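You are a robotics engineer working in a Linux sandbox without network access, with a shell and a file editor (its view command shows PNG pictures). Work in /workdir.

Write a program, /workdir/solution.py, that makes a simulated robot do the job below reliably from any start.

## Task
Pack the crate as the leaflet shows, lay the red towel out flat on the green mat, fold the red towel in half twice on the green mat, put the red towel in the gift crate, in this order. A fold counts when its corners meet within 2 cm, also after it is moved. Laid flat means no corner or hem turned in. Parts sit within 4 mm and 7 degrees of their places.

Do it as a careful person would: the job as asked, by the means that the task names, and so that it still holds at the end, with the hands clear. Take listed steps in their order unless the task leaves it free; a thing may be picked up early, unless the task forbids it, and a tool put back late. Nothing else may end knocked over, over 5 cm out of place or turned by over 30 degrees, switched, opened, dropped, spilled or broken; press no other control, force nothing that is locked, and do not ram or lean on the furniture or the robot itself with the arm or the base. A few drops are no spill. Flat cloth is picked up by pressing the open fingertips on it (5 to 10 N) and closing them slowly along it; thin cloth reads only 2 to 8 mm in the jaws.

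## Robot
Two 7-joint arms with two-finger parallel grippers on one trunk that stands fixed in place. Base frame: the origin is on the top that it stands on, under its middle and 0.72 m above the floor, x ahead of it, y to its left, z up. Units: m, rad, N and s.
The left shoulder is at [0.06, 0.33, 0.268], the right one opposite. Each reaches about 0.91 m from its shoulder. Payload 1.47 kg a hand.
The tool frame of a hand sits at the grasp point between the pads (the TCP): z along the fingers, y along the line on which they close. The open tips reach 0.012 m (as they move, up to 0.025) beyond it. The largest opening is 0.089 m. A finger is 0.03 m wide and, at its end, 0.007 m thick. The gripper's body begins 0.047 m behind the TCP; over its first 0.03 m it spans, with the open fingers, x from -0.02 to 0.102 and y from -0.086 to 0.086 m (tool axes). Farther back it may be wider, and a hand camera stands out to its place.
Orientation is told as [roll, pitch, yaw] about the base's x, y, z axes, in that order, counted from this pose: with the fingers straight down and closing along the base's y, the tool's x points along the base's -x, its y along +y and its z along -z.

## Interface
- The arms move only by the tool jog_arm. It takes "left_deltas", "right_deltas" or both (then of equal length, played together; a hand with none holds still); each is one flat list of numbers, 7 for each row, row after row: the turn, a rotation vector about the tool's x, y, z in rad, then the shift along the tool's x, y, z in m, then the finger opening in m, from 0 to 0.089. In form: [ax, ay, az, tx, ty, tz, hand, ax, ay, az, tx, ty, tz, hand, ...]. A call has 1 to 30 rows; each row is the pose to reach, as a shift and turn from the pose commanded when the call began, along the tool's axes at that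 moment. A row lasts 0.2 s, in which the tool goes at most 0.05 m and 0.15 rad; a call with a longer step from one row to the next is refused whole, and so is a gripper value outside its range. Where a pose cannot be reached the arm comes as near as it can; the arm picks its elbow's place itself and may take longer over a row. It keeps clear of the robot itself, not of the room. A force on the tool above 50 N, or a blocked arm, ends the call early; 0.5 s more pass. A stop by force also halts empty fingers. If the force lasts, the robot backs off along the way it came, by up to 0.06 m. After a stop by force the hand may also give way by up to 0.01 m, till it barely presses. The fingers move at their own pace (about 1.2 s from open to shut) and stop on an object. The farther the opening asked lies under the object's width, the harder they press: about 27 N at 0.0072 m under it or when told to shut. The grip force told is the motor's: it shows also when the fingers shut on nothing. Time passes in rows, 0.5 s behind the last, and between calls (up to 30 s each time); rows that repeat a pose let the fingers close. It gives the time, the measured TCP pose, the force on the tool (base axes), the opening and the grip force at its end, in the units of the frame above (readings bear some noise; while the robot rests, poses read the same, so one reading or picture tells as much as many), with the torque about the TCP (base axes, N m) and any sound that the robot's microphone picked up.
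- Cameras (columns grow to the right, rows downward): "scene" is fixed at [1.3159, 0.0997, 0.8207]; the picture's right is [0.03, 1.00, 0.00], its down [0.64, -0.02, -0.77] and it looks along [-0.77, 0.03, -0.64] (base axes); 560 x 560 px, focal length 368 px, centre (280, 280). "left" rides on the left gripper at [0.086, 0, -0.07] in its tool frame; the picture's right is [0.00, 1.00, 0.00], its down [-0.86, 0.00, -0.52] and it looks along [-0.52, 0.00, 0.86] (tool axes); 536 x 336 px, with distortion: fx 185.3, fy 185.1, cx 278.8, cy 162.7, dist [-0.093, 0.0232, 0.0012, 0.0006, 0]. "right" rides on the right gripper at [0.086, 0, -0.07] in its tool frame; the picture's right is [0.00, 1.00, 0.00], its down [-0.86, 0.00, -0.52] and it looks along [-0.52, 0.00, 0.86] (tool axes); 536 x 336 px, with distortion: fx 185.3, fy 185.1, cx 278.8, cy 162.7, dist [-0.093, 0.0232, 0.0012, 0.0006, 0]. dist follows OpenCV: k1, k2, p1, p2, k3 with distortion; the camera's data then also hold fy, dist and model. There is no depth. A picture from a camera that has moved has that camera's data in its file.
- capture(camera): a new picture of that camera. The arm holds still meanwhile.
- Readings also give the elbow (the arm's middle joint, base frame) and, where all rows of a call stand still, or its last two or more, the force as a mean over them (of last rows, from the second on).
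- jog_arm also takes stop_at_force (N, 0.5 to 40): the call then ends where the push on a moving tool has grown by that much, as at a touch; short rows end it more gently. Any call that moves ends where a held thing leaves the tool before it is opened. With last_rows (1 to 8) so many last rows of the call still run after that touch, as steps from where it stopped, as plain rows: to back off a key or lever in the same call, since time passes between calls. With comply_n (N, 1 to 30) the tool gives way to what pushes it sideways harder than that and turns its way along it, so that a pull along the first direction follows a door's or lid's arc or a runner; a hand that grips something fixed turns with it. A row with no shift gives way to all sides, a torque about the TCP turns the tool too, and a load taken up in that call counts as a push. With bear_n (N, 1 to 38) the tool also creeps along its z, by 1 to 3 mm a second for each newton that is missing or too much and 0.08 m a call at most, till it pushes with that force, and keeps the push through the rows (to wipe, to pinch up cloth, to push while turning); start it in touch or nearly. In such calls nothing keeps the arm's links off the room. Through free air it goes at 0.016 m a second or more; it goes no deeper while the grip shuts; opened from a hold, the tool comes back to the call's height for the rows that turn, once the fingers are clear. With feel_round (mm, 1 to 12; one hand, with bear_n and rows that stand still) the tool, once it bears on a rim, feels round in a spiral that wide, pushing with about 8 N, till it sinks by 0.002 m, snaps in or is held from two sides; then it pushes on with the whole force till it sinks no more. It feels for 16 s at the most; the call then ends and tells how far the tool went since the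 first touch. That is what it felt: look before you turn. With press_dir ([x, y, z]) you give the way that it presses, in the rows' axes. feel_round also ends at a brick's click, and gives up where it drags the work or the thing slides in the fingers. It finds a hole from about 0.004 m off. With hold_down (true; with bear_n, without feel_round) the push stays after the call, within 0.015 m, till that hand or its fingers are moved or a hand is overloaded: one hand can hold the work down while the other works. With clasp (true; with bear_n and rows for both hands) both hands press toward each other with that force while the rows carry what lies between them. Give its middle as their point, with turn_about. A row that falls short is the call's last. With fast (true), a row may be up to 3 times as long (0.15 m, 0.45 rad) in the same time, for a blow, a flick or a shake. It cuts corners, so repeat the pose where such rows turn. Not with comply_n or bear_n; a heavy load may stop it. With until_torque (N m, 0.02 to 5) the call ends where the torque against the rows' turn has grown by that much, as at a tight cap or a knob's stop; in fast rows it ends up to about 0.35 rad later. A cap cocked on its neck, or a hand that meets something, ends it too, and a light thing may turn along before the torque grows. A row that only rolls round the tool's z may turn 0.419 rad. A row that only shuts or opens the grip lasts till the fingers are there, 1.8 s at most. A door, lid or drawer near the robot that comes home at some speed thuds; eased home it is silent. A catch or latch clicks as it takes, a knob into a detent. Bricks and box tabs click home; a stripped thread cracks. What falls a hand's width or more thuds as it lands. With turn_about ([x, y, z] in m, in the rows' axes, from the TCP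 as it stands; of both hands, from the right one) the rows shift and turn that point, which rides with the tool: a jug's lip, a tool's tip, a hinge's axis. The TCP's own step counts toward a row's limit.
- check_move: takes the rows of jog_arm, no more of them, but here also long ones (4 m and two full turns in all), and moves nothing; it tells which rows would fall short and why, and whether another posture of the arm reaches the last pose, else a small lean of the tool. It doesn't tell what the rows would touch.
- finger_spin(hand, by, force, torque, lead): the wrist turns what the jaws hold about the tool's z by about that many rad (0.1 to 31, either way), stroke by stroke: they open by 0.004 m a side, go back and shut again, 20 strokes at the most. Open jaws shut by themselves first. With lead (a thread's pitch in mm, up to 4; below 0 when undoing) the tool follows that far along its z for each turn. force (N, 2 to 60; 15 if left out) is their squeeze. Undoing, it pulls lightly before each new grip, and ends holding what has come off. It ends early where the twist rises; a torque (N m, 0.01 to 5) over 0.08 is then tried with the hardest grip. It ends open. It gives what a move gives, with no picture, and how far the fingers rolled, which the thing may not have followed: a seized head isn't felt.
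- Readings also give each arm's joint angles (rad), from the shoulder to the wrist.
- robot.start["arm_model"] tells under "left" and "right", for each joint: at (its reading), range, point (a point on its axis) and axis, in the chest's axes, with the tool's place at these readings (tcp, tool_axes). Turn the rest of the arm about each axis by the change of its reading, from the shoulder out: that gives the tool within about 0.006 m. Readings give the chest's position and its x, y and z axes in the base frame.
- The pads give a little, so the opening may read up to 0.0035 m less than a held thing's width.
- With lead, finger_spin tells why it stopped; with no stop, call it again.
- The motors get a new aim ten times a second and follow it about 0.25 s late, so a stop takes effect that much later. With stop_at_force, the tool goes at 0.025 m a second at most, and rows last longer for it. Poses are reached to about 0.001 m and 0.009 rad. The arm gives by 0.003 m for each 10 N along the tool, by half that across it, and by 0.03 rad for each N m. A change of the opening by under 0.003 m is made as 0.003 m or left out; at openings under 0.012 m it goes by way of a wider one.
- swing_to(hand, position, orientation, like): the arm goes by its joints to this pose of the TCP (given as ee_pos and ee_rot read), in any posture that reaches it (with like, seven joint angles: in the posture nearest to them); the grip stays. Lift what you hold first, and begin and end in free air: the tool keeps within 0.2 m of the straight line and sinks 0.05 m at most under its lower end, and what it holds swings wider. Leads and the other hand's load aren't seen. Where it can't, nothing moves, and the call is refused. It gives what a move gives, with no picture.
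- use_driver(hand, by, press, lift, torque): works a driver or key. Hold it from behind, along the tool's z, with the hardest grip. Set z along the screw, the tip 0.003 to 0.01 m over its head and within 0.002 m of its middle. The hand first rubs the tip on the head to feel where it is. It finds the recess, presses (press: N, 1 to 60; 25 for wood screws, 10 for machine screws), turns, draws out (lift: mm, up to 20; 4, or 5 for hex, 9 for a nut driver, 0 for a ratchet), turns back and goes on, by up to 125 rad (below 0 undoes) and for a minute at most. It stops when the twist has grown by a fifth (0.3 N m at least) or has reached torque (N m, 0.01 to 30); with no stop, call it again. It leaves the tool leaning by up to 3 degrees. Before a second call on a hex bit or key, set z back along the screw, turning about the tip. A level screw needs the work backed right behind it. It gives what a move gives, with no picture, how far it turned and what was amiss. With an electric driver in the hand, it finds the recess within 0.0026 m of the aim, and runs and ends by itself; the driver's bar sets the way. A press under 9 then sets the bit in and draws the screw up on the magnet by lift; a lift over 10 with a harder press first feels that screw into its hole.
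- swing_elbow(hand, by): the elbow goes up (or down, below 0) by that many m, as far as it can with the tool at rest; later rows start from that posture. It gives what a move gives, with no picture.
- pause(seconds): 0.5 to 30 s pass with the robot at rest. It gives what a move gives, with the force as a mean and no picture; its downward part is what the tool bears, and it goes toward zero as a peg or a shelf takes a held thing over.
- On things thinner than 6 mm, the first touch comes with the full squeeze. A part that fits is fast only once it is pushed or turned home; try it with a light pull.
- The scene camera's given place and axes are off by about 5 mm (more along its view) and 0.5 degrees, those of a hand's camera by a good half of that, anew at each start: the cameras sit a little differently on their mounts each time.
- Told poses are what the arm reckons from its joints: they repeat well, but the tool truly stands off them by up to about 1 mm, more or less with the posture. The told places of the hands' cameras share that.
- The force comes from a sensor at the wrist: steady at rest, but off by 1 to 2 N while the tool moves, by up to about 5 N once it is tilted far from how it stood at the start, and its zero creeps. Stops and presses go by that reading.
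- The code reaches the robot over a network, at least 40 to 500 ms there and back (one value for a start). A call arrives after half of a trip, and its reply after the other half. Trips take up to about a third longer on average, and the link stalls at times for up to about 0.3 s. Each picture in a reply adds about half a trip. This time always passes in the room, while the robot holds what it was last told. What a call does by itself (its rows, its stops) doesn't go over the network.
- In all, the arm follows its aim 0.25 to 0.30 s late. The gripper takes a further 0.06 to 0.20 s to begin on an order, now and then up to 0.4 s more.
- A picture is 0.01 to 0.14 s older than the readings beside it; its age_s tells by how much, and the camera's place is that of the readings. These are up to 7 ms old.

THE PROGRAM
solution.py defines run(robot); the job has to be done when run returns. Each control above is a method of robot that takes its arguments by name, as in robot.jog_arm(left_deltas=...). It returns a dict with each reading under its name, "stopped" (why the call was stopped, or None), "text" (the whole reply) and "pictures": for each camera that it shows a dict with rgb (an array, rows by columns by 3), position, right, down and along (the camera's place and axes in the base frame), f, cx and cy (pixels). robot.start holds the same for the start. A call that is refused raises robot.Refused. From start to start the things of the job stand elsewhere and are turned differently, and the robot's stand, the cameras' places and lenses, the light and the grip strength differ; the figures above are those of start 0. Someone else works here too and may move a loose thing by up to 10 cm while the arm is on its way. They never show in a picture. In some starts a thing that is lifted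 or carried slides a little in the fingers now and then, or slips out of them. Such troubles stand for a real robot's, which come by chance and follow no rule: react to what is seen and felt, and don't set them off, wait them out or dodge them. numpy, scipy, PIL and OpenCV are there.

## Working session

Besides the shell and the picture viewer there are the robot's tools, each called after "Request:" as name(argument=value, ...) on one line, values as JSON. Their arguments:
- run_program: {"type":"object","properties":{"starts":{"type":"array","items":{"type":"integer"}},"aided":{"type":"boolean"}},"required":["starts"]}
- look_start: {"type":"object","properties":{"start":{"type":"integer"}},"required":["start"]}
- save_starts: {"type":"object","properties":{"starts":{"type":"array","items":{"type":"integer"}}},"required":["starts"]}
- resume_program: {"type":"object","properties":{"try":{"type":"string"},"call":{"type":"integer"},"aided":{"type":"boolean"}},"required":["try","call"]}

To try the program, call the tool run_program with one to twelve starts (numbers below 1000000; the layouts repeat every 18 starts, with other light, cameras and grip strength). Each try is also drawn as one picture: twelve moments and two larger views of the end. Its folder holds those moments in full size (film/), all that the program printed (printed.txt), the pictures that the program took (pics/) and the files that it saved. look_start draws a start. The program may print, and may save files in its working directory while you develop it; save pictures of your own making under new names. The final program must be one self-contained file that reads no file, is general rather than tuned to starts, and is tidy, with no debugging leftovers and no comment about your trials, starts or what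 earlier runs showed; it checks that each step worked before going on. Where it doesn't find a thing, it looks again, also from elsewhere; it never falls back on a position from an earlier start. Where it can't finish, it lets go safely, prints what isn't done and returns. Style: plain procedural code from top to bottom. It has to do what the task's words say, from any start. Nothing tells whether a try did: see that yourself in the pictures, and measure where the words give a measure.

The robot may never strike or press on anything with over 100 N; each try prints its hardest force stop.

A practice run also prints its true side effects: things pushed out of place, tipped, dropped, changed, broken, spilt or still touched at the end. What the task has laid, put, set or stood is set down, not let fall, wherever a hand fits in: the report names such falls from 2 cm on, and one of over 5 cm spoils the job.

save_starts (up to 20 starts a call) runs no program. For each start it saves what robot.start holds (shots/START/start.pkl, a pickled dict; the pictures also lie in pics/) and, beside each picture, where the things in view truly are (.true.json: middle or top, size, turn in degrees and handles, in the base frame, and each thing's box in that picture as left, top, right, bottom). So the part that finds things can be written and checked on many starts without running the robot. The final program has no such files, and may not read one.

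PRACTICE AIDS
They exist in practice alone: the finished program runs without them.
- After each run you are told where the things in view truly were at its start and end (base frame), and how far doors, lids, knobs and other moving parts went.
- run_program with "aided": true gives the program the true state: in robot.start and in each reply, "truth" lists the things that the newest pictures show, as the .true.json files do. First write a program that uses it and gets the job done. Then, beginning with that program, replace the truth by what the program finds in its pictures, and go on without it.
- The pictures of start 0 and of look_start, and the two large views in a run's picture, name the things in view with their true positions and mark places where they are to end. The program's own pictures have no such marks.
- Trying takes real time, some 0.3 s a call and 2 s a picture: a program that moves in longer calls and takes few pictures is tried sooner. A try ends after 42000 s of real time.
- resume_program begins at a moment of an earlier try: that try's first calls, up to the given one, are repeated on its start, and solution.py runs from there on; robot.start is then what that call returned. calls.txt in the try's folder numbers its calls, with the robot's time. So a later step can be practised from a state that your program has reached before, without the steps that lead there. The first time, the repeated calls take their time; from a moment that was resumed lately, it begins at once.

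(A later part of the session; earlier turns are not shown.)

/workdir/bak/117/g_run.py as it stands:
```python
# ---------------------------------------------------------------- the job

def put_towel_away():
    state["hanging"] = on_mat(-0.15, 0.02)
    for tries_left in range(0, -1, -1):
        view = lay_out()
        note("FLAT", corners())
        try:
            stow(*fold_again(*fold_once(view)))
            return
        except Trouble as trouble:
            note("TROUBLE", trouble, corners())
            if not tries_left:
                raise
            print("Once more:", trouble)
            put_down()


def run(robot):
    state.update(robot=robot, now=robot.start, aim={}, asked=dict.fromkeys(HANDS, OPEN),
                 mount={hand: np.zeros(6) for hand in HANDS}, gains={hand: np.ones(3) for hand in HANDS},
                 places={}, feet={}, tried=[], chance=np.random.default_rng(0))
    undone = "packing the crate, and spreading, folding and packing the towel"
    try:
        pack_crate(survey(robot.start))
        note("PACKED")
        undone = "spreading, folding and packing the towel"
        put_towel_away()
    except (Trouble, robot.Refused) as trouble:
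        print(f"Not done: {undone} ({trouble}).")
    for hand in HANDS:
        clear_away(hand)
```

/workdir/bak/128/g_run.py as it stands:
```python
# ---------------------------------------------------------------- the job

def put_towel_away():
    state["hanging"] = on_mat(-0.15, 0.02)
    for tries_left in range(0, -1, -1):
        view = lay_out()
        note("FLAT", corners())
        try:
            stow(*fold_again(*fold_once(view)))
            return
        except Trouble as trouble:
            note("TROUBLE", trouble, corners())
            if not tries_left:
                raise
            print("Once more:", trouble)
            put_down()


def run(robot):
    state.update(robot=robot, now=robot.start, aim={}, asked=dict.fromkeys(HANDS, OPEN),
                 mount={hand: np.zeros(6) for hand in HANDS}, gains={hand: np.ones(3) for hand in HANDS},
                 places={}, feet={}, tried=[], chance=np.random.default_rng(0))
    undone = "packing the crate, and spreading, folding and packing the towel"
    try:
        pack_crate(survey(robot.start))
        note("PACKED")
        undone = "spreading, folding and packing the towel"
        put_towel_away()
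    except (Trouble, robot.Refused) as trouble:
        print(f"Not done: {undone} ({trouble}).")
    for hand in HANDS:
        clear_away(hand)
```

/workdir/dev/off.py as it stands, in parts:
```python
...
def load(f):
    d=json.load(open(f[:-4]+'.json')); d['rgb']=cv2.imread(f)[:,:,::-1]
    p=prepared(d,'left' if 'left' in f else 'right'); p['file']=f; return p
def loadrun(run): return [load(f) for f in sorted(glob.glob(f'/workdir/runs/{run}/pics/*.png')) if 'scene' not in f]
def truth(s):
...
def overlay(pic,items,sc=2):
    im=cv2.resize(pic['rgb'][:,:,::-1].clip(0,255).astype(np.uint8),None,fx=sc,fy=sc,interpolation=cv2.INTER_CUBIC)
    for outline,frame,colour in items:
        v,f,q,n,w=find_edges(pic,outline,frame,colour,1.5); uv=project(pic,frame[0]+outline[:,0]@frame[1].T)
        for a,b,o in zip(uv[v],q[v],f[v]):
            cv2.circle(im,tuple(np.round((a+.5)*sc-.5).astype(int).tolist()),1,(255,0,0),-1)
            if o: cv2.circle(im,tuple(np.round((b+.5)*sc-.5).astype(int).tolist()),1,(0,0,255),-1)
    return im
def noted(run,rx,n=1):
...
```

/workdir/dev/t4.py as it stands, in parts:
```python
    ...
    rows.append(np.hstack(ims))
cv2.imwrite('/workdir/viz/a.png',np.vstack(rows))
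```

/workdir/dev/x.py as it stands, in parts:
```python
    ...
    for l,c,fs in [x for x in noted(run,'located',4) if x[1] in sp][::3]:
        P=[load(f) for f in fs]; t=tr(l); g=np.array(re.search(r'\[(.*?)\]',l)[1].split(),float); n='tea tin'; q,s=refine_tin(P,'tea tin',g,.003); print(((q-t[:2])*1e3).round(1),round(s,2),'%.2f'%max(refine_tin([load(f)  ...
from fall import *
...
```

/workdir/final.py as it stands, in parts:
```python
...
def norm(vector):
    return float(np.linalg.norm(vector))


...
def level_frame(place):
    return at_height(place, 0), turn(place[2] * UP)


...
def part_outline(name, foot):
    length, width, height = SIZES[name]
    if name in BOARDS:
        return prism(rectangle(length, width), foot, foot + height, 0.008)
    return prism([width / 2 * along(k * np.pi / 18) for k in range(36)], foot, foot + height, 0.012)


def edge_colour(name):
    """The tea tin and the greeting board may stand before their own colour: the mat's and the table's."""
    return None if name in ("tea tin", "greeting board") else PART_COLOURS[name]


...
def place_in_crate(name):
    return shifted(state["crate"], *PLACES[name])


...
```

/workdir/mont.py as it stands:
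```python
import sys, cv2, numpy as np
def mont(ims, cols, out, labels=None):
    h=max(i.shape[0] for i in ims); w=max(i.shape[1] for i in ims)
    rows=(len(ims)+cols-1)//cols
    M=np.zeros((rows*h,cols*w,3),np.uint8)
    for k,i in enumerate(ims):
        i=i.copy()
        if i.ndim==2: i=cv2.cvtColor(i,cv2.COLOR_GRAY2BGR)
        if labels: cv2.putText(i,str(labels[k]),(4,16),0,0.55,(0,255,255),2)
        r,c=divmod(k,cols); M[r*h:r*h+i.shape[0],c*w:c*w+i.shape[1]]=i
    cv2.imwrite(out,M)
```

```bash
cd /workdir; sed -n '125,175p;300,602p' src/d_pack.py
```

```text
# ---------------------------------------------------------------- holding parts

GRIP_DEPTH = 0.002      # of the grasp point under a board's top edge
TIN_GRIP_DEPTH = 0.004


def holds_part(hand, width):
    return grip_force(hand) > 5 and abs(opening(hand) - width + 0.001) < 0.0028


def grip_part(hand, name, width):
    set_fingers(hand, max(width - 0.008, 0.0))
    if not holds_part(hand, width):
        raise Trouble(f"the fingers missed the {name}")


def release(hand, slack=0.009):
    """Opens the fingers so little that a board cannot fall over between them, and draws them back."""
    set_fingers(hand, min(opening(hand) + slack, OPEN))
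    move(hand, aim(hand)[0] - 0.07 * aim(hand)[1][:, 2], step=2 * slack)


def leaning(yaw, lean):
    """Fingers down, tipped toward the camera's side, so that the hand's body stays high."""
    return tool_axes(yaw, -lean * along(yaw))


def upright_pose(hand, name, place, z, lean):
    """A pose over a place, square to it, with the lean that keeps a held part upright."""
    yaws = place[2] + np.pi * np.arange(0, 2, 0.5 if name in TINS else 1)
    for yaw in sorted(yaws, key=lambda yaw: wrist_turn(hand, place, yaw)):
        low = at_height(place, 0.06), leaning(yaw, lean)
        if not cramped(hand, *low) and can_reach(hand, *low):
            return at_height(place, z), low[1]
    raise Trouble(f"the {hand} hand cannot set the {name} down there")


def stand(hand, name, place, floor, lean=0.0, height=None):
    """Lowers a held part onto a level top."""
    travel(hand, *upright_pose(hand, name, place, floor + SIZES[name][2] + 0.028, lean), height)
    descend(hand, floor + 0.025, 3.0, step=0.002)


def stand_aside(hand, name, lean=0.0):
    """Leaves a held part on the near edge of the mat, where both hands reach it; gives that place."""
    place = np.r_[on_mat(-0.1, -0.14)[:2], state["mat"][2] + (name not in DIVIDERS) * np.pi / 2]
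    park(OTHER[hand])
    stand(hand, name, place, MAT_TOP, lean)
    release(hand, 0.0045 if name in BOARDS else 0.009)
    note("stood", part(name))
    return place
def put_board(name, flip):
    """Sets a board into its slots. If it does not go in, it is stood on the crate's floor for a new grip."""
    below = SIZES[name][2] - GRIP_DEPTH
    z, height = DIVIDER_TOP + 0.022 + below, None
    for doubt in (0.0007, 0.0009, 0.0011, 0.0013):
        look_at_crate(lambda: grip_pose(place_in_crate(name), z, flip), height)
        note("hold", part(name), pose("left")[0])
        if slide_in(name, flip, doubt):
            break
        height = z
        stand("left", name, shifted(state["crate"], 0, 0.04, 0.45), FLOOR, height=height)
        set_fingers("left", 0.012)
        move("left", at_height(aim("left")[0], FLOOR + below))
        grip_part("left", name, BOARD_THICKNESS)
        note("regripped", part(name))
    else:
        raise Trouble(f"the {name} did not go in")
    release("left")
    outline = part_outline(name, SEATS[name])
    seen, share = fit([look("left")], outline[outline[:, 0, 2] > RIM], edge_colour(name), place_in_crate(name))
    note("check", name, (seen - place_in_crate(name)) * 1e3, round(share, 2), part(name))
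    if share < 0.5 or norm((seen - place_in_crate(name))[:2]) > 0.008:
        raise Trouble(f"the {name} does not stand in its place")


# ---------------------------------------------------------------- tins

CLEAR_RIM = 0.62      # how clearly the rim of an upright tin's lid shows at least


def tin_grip(hand, name):
    """A yaw and lean that reach a tin and keep the open fingers off its neighbours."""
    place = at_height(state["places"][name], state["feet"][name] + TINS[name][1] - TIN_GRIP_DEPTH)
    others = [at_height(other, place[2]) for key, other in state["places"].items() if key != name]

    def cost(grip):
        tips = [place + side * 0.05 * along(grip[0] + np.pi / 2) for side in (-1, 1)]
        room = min([0.075] + [norm(tip - other) for tip in tips for other in others])
        return grip[1] + 0.1 * wrist_turn(hand, place, grip[0]) - 40 * room

    grips = [(bearing_of(hand, place) + np.pi + aside, lean) for aside in np.radians(np.arange(-90, 91, 15))
             for lean in (0.0, 0.2, 0.4, 0.6) if distance_of(hand, place) < 0.7 + 0.27 * lean * np.cos(aside)]
    for yaw, lean in sorted(grips, key=cost)[:12]:
        if can_reach(hand, place, leaning(yaw, lean)):
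            return yaw, lean
    raise Trouble(f"the {name} is out of reach")


def refine_tin(pictures, name, guess, foot):
    """Where a tin stands near a guess, by the rim of its lid, and how clearly that rim shows there."""
    spokes = np.array([along(angle) for angle in 2 * HALF_TURN])
    for reach, cell in ((0.036, 0.0015), (0.002, 0.00025)):
        middles = grid(guess, reach, cell).reshape(-1, 1, 3) + (foot + SIZES[name][2]) * UP
        shown, seen = 0.0, 2.0
        for picture in pictures:
            layers = np.dstack([picture["rgb"], picture["free"], coloured(picture, PART_COLOURS[name])])
            lid, inner, outer = (sample(layers, project(picture, middles + (TIN_WIDTH / 2 + gap) * spokes))
                                 for gap in (-0.004, -0.0012, 0.0012))
            step = np.linalg.norm(ndimage.uniform_filter1d((inner - outer)[..., :3], 5, axis=1, mode="wrap"), axis=-1)
            shown = shown + (step / (step + 8) * outer[..., 3]).sum(1) * np.minimum(2 * lid[..., 4].mean(1), 1)
            seen = seen + outer[..., 3].sum(1)
        guess = middles[np.argmax(shown / seen), 0, :2]
    return guess, np.max(shown / seen)


def take_tin(hand, name):
    """Takes a tin near its top; gives the lean of the hand."""
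    yaw, lean = tin_grip(hand, name)
    axes, place, foot = leaning(yaw, lean), state["places"][name], state["feet"][name]
    top = foot + SIZES[name][2]
    travel(hand, at_height(place, top) - 0.07 * axes[:, 2], axes, width=OPEN)
    place, share = refine_tin([look(hand)], name, place, foot)
    note(name, place, round(share, 2), round(yaw, 2), lean, part(name))
    if share < CLEAR_RIM:
        raise Trouble(f"the {name} is not where it was")
    grip = at_height(place, top - TIN_GRIP_DEPTH)
    move(hand, grip - 0.04 * axes[:, 2], width=0.075)
    if move(hand, grip, step=0.005, stop_at_force=3.0):
        if norm(pose(hand)[0] - grip) > 0.01:
            raise Trouble(f"the fingers met something at the {name}")
        rise(hand, aim(hand)[0][2] + 0.006)
    grip_part(hand, name, TIN_WIDTH)
    return lean


def put_tin(name, lean):
    """Sets a tin into its cell; if it does not stand in the middle, takes it by its top and shifts it."""
    z = FLOOR + SIZES[name][2] - TIN_GRIP_DEPTH
    look_at_crate(lambda: upright_pose("left", name, place_in_crate(name), z + 0.075, lean))
    move("left", at_height(place_in_crate(name), z + 0.068))
    descend("left", z - 0.004, 3.0, step=0.003)
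    note(name, "down", round(pose("left")[0][2] - z, 4))
    if pose("left")[0][2] > z + 0.025:
        raise Trouble(f"the {name} did not go into its cell")
    for _ in range(3):
        set_fingers("left", TIN_WIDTH + 0.006)
        move("left", at_height(aim("left")[0], z + 0.07), step=0.02)
        picture = follow_crate() or look("left")
        goal = place_in_crate(name)
        seen, share = refine_tin([picture], name, goal, FLOOR)
        note("check", name, (seen - goal[:2]) * 1e3, round(share, 2), part(name))
        if share < CLEAR_RIM:
            break
        if norm(seen - goal[:2]) < 0.0028:
            return
        move("left", at_height(seen, z + 0.04), width=0.066)
        descend("left", DIVIDER_TOP + 0.025 + 0.015 * lean, 3.0, step=0.003)
        grip_part("left", name, TIN_WIDTH)
        move("left", at_height(goal, aim("left")[0][2] + 0.002), step=0.002)
        descend("left", aim("left")[0][2] - 0.004, 3.0, step=0.001)
    raise Trouble(f"the {name} does not stand in its place")


# ---------------------------------------------------------------- a part that has been moved or has fallen

def hand_for(name, place):
    """The left hand packs; the right one fetches what is too far from it."""
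    too_far = distance_of("left", place) > max(0.8 if name in TINS else 0.69, distance_of("right", place))
    return "right" if too_far else "left"


def locate(name, last_seen):
    """Looks for a part round the place where it was last; gives its middle and its axes."""
    twins = [other for other in SIZES if other != name and PART_COLOURS[other] == PART_COLOURS[name]]
    around = last_seen
    for number in range(6):
        hand = hand_for(name, around)
        park(OTHER[hand])
        pictures = views_over(hand, around)
        for picture, twin in product(pictures, twins):
            picture["free"] &= ~pixels_of(picture, part_outline(twin, state["feet"][twin]), state["places"][twin])
        score, middle, axes = spot_pose(pictures, name, around, 0.3 if name in TINS else 0.16)
        note("located", middle, axes[2], part(name))
        if name in TINS and abs(axes[2, 2]) > 0.9:
            place, rim = refine_tin(pictures, name, middle, MAT_TOP)
            note("rim", place, round(rim, 2))
            if rim > CLEAR_RIM:
                return at_height(place, MAT_TOP + SIZES[name][2] / 2), np.eye(3)
        if score > 0.4 and norm((middle - around)[:2]) < 0.08:
            return middle, right_way_round(pictures, name, middle, axes)
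        around = middle if score > 0.3 and number % 2 == 0 else last_seen + 0.1 * along(2.1 * number)
    raise Trouble(f"the {name} was not found")


def in_frame(frame, place, axes):
    return frame[0] + frame[1] @ place, frame[1] @ axes


def grips_from_above(name, up):
    """The width to grip, and the grips in a part's own frame, when its axis up points upward.

    A board that lies flat is taken by its edges. A part that does not stand keeps its top free.
    """
    size, flat = SIZES[name], up[1] != 0
    across = np.eye(3)[1 if not flat else 2 if name in DIVIDERS else 0]
    depth = 0.0065 if flat else 0.04 if name in TINS and up[0] else 0.027
    asides = [(0.017 - size[2] / 2) * (1 - up[2]) * UP + x * up[2] * along(0)
              for x in ([0.0, 0.03, -0.03] if "long" in name else [0.0])]
    if across[2]:
        offsets = [0.022, 0.05, 0.085] if "long" in name else [0.022]
        asides = [side * x * along(0) for side in (1, -1) for x in offsets]
    back = size @ abs(up) / 2 - depth + tip_length(size @ across)
    return size @ across, [(aside + back * up, np.c_[np.cross(up, side * across), side * across, -up])
                           for aside in asides for side in (1, -1)]


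def meetings(giver, name, grip):
    """The poses of both hands, leaning toward each other, in which the other one takes a part by its top."""
    up = -grip[1][:, 2]
    aside = np.sign(grip[0][0]) * min(abs(grip[0][0]) - 0.047, 0) * abs(up[1])
    top = np.array([aside, 0, SIZES[name][2] / 2 - GRIP_DEPTH])
    for slant, yaw in product((0.0, 0.3, 0.6, 0.9), (0.0, np.pi)):
        toward = JOINT_SENSE[giver] * way(np.cos(slant), np.sin(slant))
        a, b = unit(UP - toward), unit(UP + toward)
        frame = on_mat(-0.08, 0, 0.15), np.c_[a, b, np.cross(a, b)] @ [up, UP, np.cross(up, UP)]
        if tool_axes(yaw)[:, 0] @ up < 0.5:
            yield [(giver, *in_frame(frame, *grip)), (OTHER[giver], *in_frame(frame, top, tool_axes(yaw)))]


def strain(hand, place, axes):
    """Grows as a pose takes the wrist toward its stop, or the arm toward the ends of its reach."""
    wrist = place - WRIST * axes[:, 2]
    turned, stretched = wrist_turn(hand, wrist, yaw_and_lean(axes)[0]), wrist_reach(hand, place, axes) - 0.45
    return (turned / 2.6) ** 6 + (stretched / 0.23) ** 6


def times_tried(place):
    return sum(norm((place - tried)[:2]) < 0.015 for tried in state["tried"])


def pick_up(hand, name, frame):
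    """Picks up a part that leans or lies; gives the hand that holds it by its top in the end."""
    index = np.argmax([*abs(frame[1][2, :2]), frame[1][2, 2]])
    width, grips = grips_from_above(name, np.sign(frame[1][2, index]) * np.eye(3)[index])
    plans = [[(hand, *in_frame(frame, *grip)), *meeting]
             for grip in grips for meeting in ([[]] if index == 2 else meetings(hand, name, grip))]
    plans.sort(key=lambda plan: sum(strain(*step) for step in plan) + 3 * times_tried(plan[0][1]))
    plan = next((plan for plan in plans[:10] if all(can_reach(*step) for step in plan)), None)
    if plan is None:
        raise Trouble(f"the {name} lies out of reach")
    _, place, axes = plan[0]
    note("plan", index, [(mm(step[1]), round(strain(*step), 2)) for step in plan])
    state["tried"].append(place)
    growth = (tip_length(width) - tip_length(width + 0.014) + 0.0003) * axes[:, 2]
    travel(hand, place - 0.04 * axes[:, 2], axes, width=width + 0.014)
    move(hand, place + growth, step=0.002, stop_at_force=3.0)
    note("short by", (place + growth - pose(hand)[0]) @ axes[:, 2], part(name))
    if (place + growth - pose(hand)[0]) @ axes[:, 2] > (0.012, 0.006, 0.018)[index]:
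        raise Trouble(f"the fingers met something at the {name}")
    move(hand, aim(hand)[0] - growth)
    grip_part(hand, name, width)
    return hand if index == 2 else hand_over(name, *plan[1:])


def hand_over(name, giving, taking):
    taker, place, axes = taking
    travel(*giving)
    stand_by(taker)
    travel(taker, place - 0.07 * axes[:, 2], axes, 0.0, SIZES[name][1] + 0.024)
    move(taker, place, step=0.005, stop_at_force=5.0)
    note("meeting", part(name), pose(taker)[0] - place)
    if norm(pose(taker)[0] - place) > 0.01:
        raise Trouble(f"the {name} could not be handed over")
    grip_part(taker, name, SIZES[name][1])
    release(OTHER[taker])
    return taker


def free_hands(name):
    """Draws the hands back after a trouble, sets down what they hold, and tells where the part was last."""
    busy = sorted(HANDS, key=lambda hand: aim(hand)[0][2])
    last_seen = aim(busy[0])[0]
    holder = next((hand for hand in busy if any(holds_part(hand, width) for width in SIZES[name])), None)
    for hand in busy:
        if hand != holder and aim(hand)[0][2] < SAFE_HEIGHT - 0.05:
            release(hand)
    if holder is None:
        return last_seen
    lean = norm(yaw_and_lean(aim(holder)[1])[1])
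    return stand_aside(holder, name, lean if name in TINS and lean < 0.7 else 0.0)


def find_standing(name, last_seen):
    """Finds a part anew and, if it does not stand upright, stands it up."""
    for _ in range(3):
        frame = middle, axes = locate(name, last_seen)
        if axes[2, 2] > 0.996:
            state["places"][name] = np.r_[middle[:2], heading(axes[:, 0])]
            state["feet"][name] = middle[2] - SIZES[name][2] / 2
            return
        last_seen = stand_aside(pick_up(hand_for(name, middle), name, frame), name)
    raise Trouble(f"the {name} could not be stood up")


# ---------------------------------------------------------------- packing the crate

def pack_part(name):
    place, goal = state["places"][name], place_in_crate(name)
    if norm(np.r_[(place - goal)[:2], state["feet"][name] - SEATS[name]]) < 0.003:
        return
    if hand_for(name, place) == "right":
        park("left")
        if name in BOARDS:
            take_board("right", name, state["mat"])
        find_standing(name, stand_aside("right", name, take_tin("right", name) if name in TINS else 0.0))
    park("right")
    if name in BOARDS:
        put_board(name, take_board("left", name, goal))
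    else:
        put_tin(name, take_tin("left", name))


def pack_with_retries(name, last_seen=None):
    for tries_left in range(9, -1, -1):
        try:
            if last_seen is not None:
                find_standing(name, last_seen)
            pack_part(name)
            break
        except Trouble as trouble:
            note("TROUBLE", trouble)
            last_seen = free_hands(name)
            if not tries_left:
                raise
            print("Once more:", trouble)
    state["places"][name], state["feet"][name] = place_in_crate(name), SEATS[name]
    state["tried"] = []


def find_parts(pictures):
    rack = find("rack with the dividers", spot_rack, pictures)[0]
    state["feet"] = {name: RACK_TOP if name in BOARDS else 0.0 for name in PLACES}
    for tin in TINS:
        state["places"][tin] = find(tin, lambda views: spot_tin(views, tin, (rack, 0.33)), pictures)
        note("found", tin, state["places"][tin])
    measure_boards(hand_for("long divider", rack), rack)


def pack_crate(pictures):
    """Puts the parts into the crate in the leaflet's order."""
    find_parts(pictures)
    for name in PLACES:
        pack_with_retries(name)
```

```bash
cd /workdir && for s in 1013 1015 1016; do echo == $s; grep -E "^# " runs/132_start$s/log.txt | grep -v "^# crate" | grep -m1 -B5 -A7 "TROUBLE the greeting board does not" | cut -c3-190; done
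```

```text
== 1013
foot 0.041 [-0.1018 -0.3859 -0.0299] 0.0 0.04
foot 0.041 [-0.2584  0.1722 -0.0302] 3.9 -0.04
foot 0.041 [ 0.3063  0.2905 -0.0301] 2.2 -0.03
IN greeting board 0.022 [-0.0642 -1.0121 -0.0112]
check greeting board [   0.41      2.2235 -116.2168] 0.48 [([-0.068, 0.556, 0.065], -45.0, 2, 0.022)]
TROUBLE the greeting board does not stand in its place
spotted greeting board 0.41 0.36
located [-0.0801  0.55    0.0601] [0.2958 0.3454 0.8906] [([-0.068, 0.556, 0.065], -45.0, 2, 0.022)]
plan 2 [('(382,-118,93)', np.float64(0.22))]
short by 0.037507094919294263 [([-0.068, 0.556, 0.064], -45.0, 2, 0.022)]
TROUBLE the fingers met something at the greeting board
spotted greeting board 0.4 0.36
located [-0.0716  0.5405  0.041 ] [-0.2322 -0.3185 -0.9191] [([-0.068, 0.556, 0.065], -45.0, 2, 0.022)]
== 1015
foot 0.0398 [0.1384 2.1831 0.1937] 4.4 -0.03
foot 0.0398 [ 0.3678 -1.5125 -0.1143] 4.1 0.03
foot 0.0398 [0.3611 1.6166 0.1377] 4.2 -0.14
IN greeting board 0.0211 [-1.5273  0.416   0.0065]
check greeting board [-0.4849 -1.83   43.0632] 0.48 [([0.546, 0.447, 0.065], 89.0, 3, 0.022)]
TROUBLE the greeting board does not stand in its place
spotted greeting board 0.38 0.32
located [0.5399 0.4486 0.0516] [ 0.0628 -0.2461 -0.9672] [([0.546, 0.447, 0.065], 89.0, 3, 0.022)]
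spotted greeting board 0.33 0.24
located [0.5285 0.4688 0.0358] [ 0.4334 -0.5621 -0.7045] [([0.546, 0.447, 0.065], 89.0, 3, 0.022)]
spotted greeting board 0.46 0.31
located [0.5469 0.4247 0.0576] [-0.5903 -0.7089  0.386 ] [([0.546, 0.447, 0.065], 89.0, 3, 0.022)]
spotted greeting board 0.43 0.39
== 1016
```

```bash
cd /workdir && for n in "greeting board" "long divider" "first short divider" "second short divider"; do grep -h "^# check $n" runs/1[0-3]*/log.txt | sed -E 's/.*\] ([0-9.]+) .*/\1/' | sort -n | uniq | tr '\n' ' '; echo; done; cat > dev/t5.py <<'E'
from off import *
name='greeting board'; outline=part_outline(name,SEATS[name]); outline=outline[outline[:,0,2]>RIM]; ims=[]
for run in sorted(os.listdir('/workdir/runs')):
    if not run.startswith(('132','131_start101[014]','131_start1010','131_start1011','131_start1014')): continue
    out=[]
    for rx in ('check candle','check cocoa','check greeting',r'FOLD \(3'):
        N=noted(run,rx)
        if not N: continue
        cr=[n for n in noted(run,'^# crate') if n[1]<=N[0][1]][-1][0]; state['crate']=np.array(re.findall(r'\[(.*?)\]',cr)[0].split(),float)/1e3
        p=load(N[0][2][0]); seen,share=fit([p],outline,edge_colour(name),place_in_crate(name)); out.append('%s %.2f %.0f'%(rx[-6:],share,1e3*norm((seen-place_in_crate(name))[:2])))
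        if rx=='check greeting' and run[-4:] in('1013','1015','1017'): ims.append(overlay(p,[(outline,level_frame(seen),edge_colour(name))],1))
    print(run,out)
cv2.imwrite('/workdir/viz/a.png',np.hstack(ims))
E
(cd dev; python t5.py); for s in 1010 1011 1014; do echo == $s; sed -n '/PACKED/,$p' runs/131_start$s/log.txt | grep -E "^# (lowest|hem|taut|TROU|FLAT|gathered|smoothed)" | sed -E 's/# gathered (.).* \(.*\) 0.00(..).*/\1\2/; s/# gathered (.).* \(.*\) ([0-9.]+) .*/\1\2/; s/# lowest \(.*\) 0.(..).*/LOW\1/; s/# taut 0.(..).*/t\1|/; s/# hem .* (.).*/H\1/; s/# smoothed.*/sm/; s/# TROUBLE (.{24}).*/T:\1|/' | tr '\n' ' '; echo; done
```

```text
0.37 0.48 0.5 0.61 0.68 0.8 0.85 0.9 0.92 0.93 0.95 0.96 0.97 1.0 
0.88 0.89 0.92 0.94 0.96 0.98 1.0 
0.77 0.79 0.83 0.84 0.87 0.88 0.89 0.93 0.94 0.95 0.97 1.0 
0.68 0.75 0.79 0.82 0.84 0.88 0.89 0.93 0.95 0.96 0.97 1.0 
131_start1010 ['candle 0.17 2', ' cocoa 0.25 2', 'eeting 0.93 2']
131_start1011 ['candle 0.18 3', ' cocoa 0.25 2', 'eeting 0.90 0', 'LD \\(3 0.00 0']
131_start1014 ['candle 0.27 3', ' cocoa 0.00 2', 'eeting 0.68 7', 'LD \\(3 0.00 0']
132_start1008 []
132_start1012 ['candle 0.15 2', ' cocoa 0.41 4', 'eeting 0.95 4']
132_start1013 ['candle 0.23 3', ' cocoa 0.25 2', 'eeting 0.48 2']
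132_start1015 ['candle 0.16 4', ' cocoa 0.07 3', 'eeting 0.48 2']
132_start1016 ['candle 0.10 2', ' cocoa 0.12 1', 'eeting 0.92 1']
132_start1017 ['candle 0.10 1', ' cocoa 0.00 4', 'eeting 0.50 1']
== 1010
l26 LOW41 t37| HF l26 t35| HT l26 r26 t37| # FLAT  l26 r26 l0.0 l0.0 T:the folded towel was not| l45 LOW18 T:the towel hangs in a bun| l38 LOW40 t34| HF l29 t35| HF l26 r32 t39| HF l19 r9  t4 | l0.0115 LOW42 t38| HF l29 r29 t37| HT l26 r26 t37| sm sm l26 LOW45 LOW44 t40| HF l96 r29 t34| HF l16 r26 t33| HF l19 r16 t30| HT l19 r26 t37| T:the towel could not be l| l29 LOW46 t41| l16 LOW39 t34| HF l0.0109 t37| l26 LOW43 t39| HF l0.0102 r35 t36| 
== 1011
l27 LOW44 t40| HF l99 r24 t31| HF l24 r17 t34| HT l24 r24 t36| # FLAT  l24 r24 l44 
== 1014
l36 LOW44 t39| HF l29 r23 t34| HT l23 r23 t37| sm sm l23 LOW45 t40| HF l0.0112 r32 t35| HT l2  r23 t37| # FLAT  l23 r23 l43 
```

View /workdir/viz/a.png

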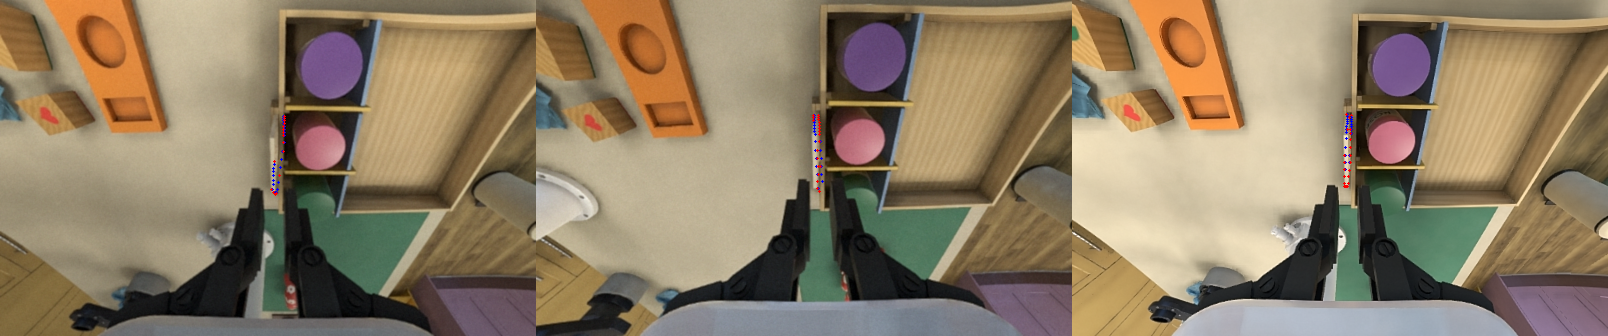

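```bash
cd /workdir; ls; wc -l src/*.py; cat src/g_run.py
```

```text
at.sh
bak
build.py
cmp.py
crop.py
dev
final.py
lg.py
mont.py
multi.py
pics
pics.py
pk.py
rc.py
runs
shots
show.py
solution.py
src
start0
tl.sh
tt.sh
tw.sh
two.py
two.sh
v.png
v.sh
verbose.py
viz
  288 src/a_motion.py
  217 src/b_vision.py
  240 src/c_things.py
  603 src/d_pack.py
  583 src/e_towel.py
   99 src/f_fold.py
   51 src/g_run.py
 2081 total
# ---------------------------------------------------------------- the job

ATTEMPTS = 4


def put_towel_away():
    state["hanging"] = on_mat(-0.15, 0.02)
    for attempt in range(ATTEMPTS):
        try:
            if attempt:
                put_down()
                take_back()
            cells, cloth, _ = lay_out()
            note("FLAT", corners())
            fold_once(*frame_of(cells, cloth))
            fold_again()
            stow()
            note("STOWED")
            return
        except (Trouble, state["robot"].Refused) as trouble:
            note("TROUBLE", trouble, corners())
            print("With the towel:", trouble)
    raise Trouble("the towel did not come to lie folded in the crate")


def withdraw():
    """Sets down what the hands still hold, opens them and takes them out of the way."""
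    for hand in HANDS[::-1]:
        try:
            if grip_force(hand) > 5:
                descend(hand, 0.04, 3.0)
                set_fingers(hand, min(opening(hand) + 0.025, OPEN))
            rise(hand, CARRY_HEIGHT)
            clear_away(hand)
        except (Trouble, state["robot"].Refused) as trouble:
            print(f"The {hand} hand stays where it is: {trouble}.")


def run(robot):
    state.update(robot=robot, now=robot.start, aim={}, asked=dict.fromkeys(HANDS, OPEN),
                 mount={hand: np.zeros(6) for hand in HANDS}, gains={hand: np.ones(3) for hand in HANDS},
                 places={}, feet={}, tried=[], chance=np.random.default_rng(0))
    undone = "packing the crate, and spreading, folding and packing the towel"
    try:
        pack_crate(survey(robot.start))
        note("PACKED")
        undone = "spreading, folding and packing the towel"
        put_towel_away()
    except (Trouble, robot.Refused) as trouble:
        print(f"Not done: {undone} ({trouble}).")
    withdraw()
```

```bash
cd /workdir; cat src/f_fold.py
```

```text
# ---------------------------------------------------------------- folding it and putting it away

BAY_Y = 0.041           # the middle of the crate's large compartment


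def fold_once(middle, axes, sides):
    """Lifts the towel by the middles of its short hems, so that the halves hang together, and trails them down."""
    for hand, side in zip(HANDS, (1, -1)):
        pinch(hand, middle + side * (sides[0] / 2 - 0.018) * axes[0], axes[0], 0.05)
    direction, forth = unit(way(1, 0.06)), unit(way(0.06, -1))
    half = norm(held_at("left") - held_at("right")) / 2 * direction
    for far, z, leans, step in (
            (0.12, 0.14, (-0.3, -0.45), 0.03), (0.17, 0.19, (-0.5, -0.65), 0.03), (0.175, 0.16, (-0.5, -0.65), 0.03),
            (0.11, 0.115, (-0.3, -0.5), 0.015), (0.035, 0.04, (0.2, -0.2), 0.02), (0.0, 0.036, (0.4, -0.1), 0.006)):
        centre = on_mat(-0.018, -0.035, z) - far * forth
        carry({hand: (place, reaching(hand, place, direction, lean * forth))
               for hand, place, lean in zip(HANDS, (centre + half, centre - half), leans)}, step)
        if z > 0.18:
            state["now"] = state["robot"].pause(seconds=1.5)
    note("ONCE", corners())


def fold_again():
    """The left hand takes its end of the first fold round to the other end, which turns that half over."""
    left, right = (at_height(aim(hand)[0], 0) for hand in HANDS)
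    centre, half = (left + right) / 2, (left - right) / 2
    let_go(["right"], 0.028)
    stand_by("right")
    park("right")
    for angle, z, lean in ((0.25, 0.075, 0.15), (0.6, 0.075, 0.0), (1.0, 0.07, 0.0), (1.4, 0.06, 0.2),
                           (1.8, 0.056, 0.4), (2.2, 0.056, 0.5), (2.6, 0.056, 0.5), (2.9, 0.056, 0.5),
                           (np.pi + 0.03, 0.056, 0.5)):
        place = centre + np.cos(angle) * half + 0.95 * np.sin(angle) * np.cross(half, UP) + z * UP
        facing = turn(-angle * UP) @ unit(half)
        axes = reaching("left", place, facing, lean * np.cross(UP, facing))
        carry({"left": (place, axes)}, 0.016 if angle < 2.7 else 0.008)
    let_go(["left"], 0.02)


def check_fold(cells, cloth, most=0.01):
    """The frame of the folded towel. Corners that do not meet make its outline too large."""
    frame = _, _, sides = frame_of(cells, cloth)
    excess = sides - TOWEL / 2
    note("FOLD", mm(frame[0]), excess, round(cloth.sum() * MAP_CELL ** 2 / sides.prod(), 3), corner_gaps(cells, cloth), rel())
    if (excess > most).any() or excess.min() < -0.015:
        raise Trouble("the corners of the folded towel do not meet")
    return frame


def clamp_fold(depth):
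    """Takes all four layers at the middle of the last fold: one finger pins them, the other closes on them."""
    middle, (out, far), sides = check_fold(*towel_map(-0.1)[:2])
    edge = middle + sides[0] / 2 * out
    travel("left", *viewpoint(at_height(edge, 0.2) + 0.05 * far, heading(-far), 0.1), 0.1, OPEN)
    cells = grid(edge, 0.1, MAP_CELL) + (MAT_TOP + 0.006) * UP
    band = (np.abs((cells - edge) @ np.c_[out, far]) < (0.016, 0.025)).all(-1)
    seen = edge + (cloth_on(look("left"), cells)[band].mean() - 0.5) * 0.032 * out
    note("edge", mm(edge), mm(seen))
    gather("left", seen - depth * out, far, 0.03, toward=-out)
    return opening("left") > 0.003


def crate_view():
    return viewpoint(at_height(shifted(state["crate"], 0, BAY_Y), 0.23), heading(way(0, -1)), 0.4)


def bay_map():
    """A grid round the large compartment, the towel's part of it, and how far each cell is off the middle."""
    look_at_crate(crate_view)
    middle, axes = level_frame(shifted(state["crate"], 0, BAY_Y))
    cells = grid(middle, 0.2, MAP_CELL) + (FLOOR + 0.006) * UP
    return cells, cloth_on(look("left"), cells), np.abs((cells - middle) @ axes)[..., :2]


def stow():
    """Draws the folded towel by its last fold over the crate's wall into the large compartment."""
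    look_at_crate(crate_view)
    if not clamp_fold(0.008):
        let_go(["left"], 0.03)
        if not clamp_fold(0.011):
            raise Trouble("the folded towel was not caught by all its layers")
    for x, z, lean, step in ((0.295, 0.06, 0.1, 0.02), (0.185, 0.095, 0.25, 0.02), (0.065, 0.095, 0.25, 0.015),
                             (-0.025, 0.08, 0.25, 0.012), (-0.072, 0.06, 0.1, 0.01), (-0.085, 0.046, 0.0, 0.008)):
        place, yaw = at_height(shifted(state["crate"], x, BAY_Y), z), state["crate"][2]
        carry({"left": (place, reaching("left", place, along(yaw + np.pi / 2), lean * along(yaw)))}, step)
    let_go(["left"], 0.036)
    cells, cloth, off = bay_map()
    if not cloth.any() or (off[cloth] > (0.122, 0.1)).any(1).mean() > 0.01:
        raise Trouble("the towel does not lie in the crate")
    check_fold(cells, cloth, (0.013, 0.018))     # from so near, the thick folds look wider


def take_back():
    """Fetches a towel that lies badly in the crate back onto the mat."""
    cells, cloth, off = bay_map()
    inner = (cv2.erode(cloth.astype(np.uint8), disc(8)) > 0) & (off < (0.07, 0.06)).all(-1)
    if inner.any():
        gather("left", cells[inner][np.argmin(off[inner].sum(1))], along(state["crate"][2] + np.pi / 2), 0.05)
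        put_down()
```

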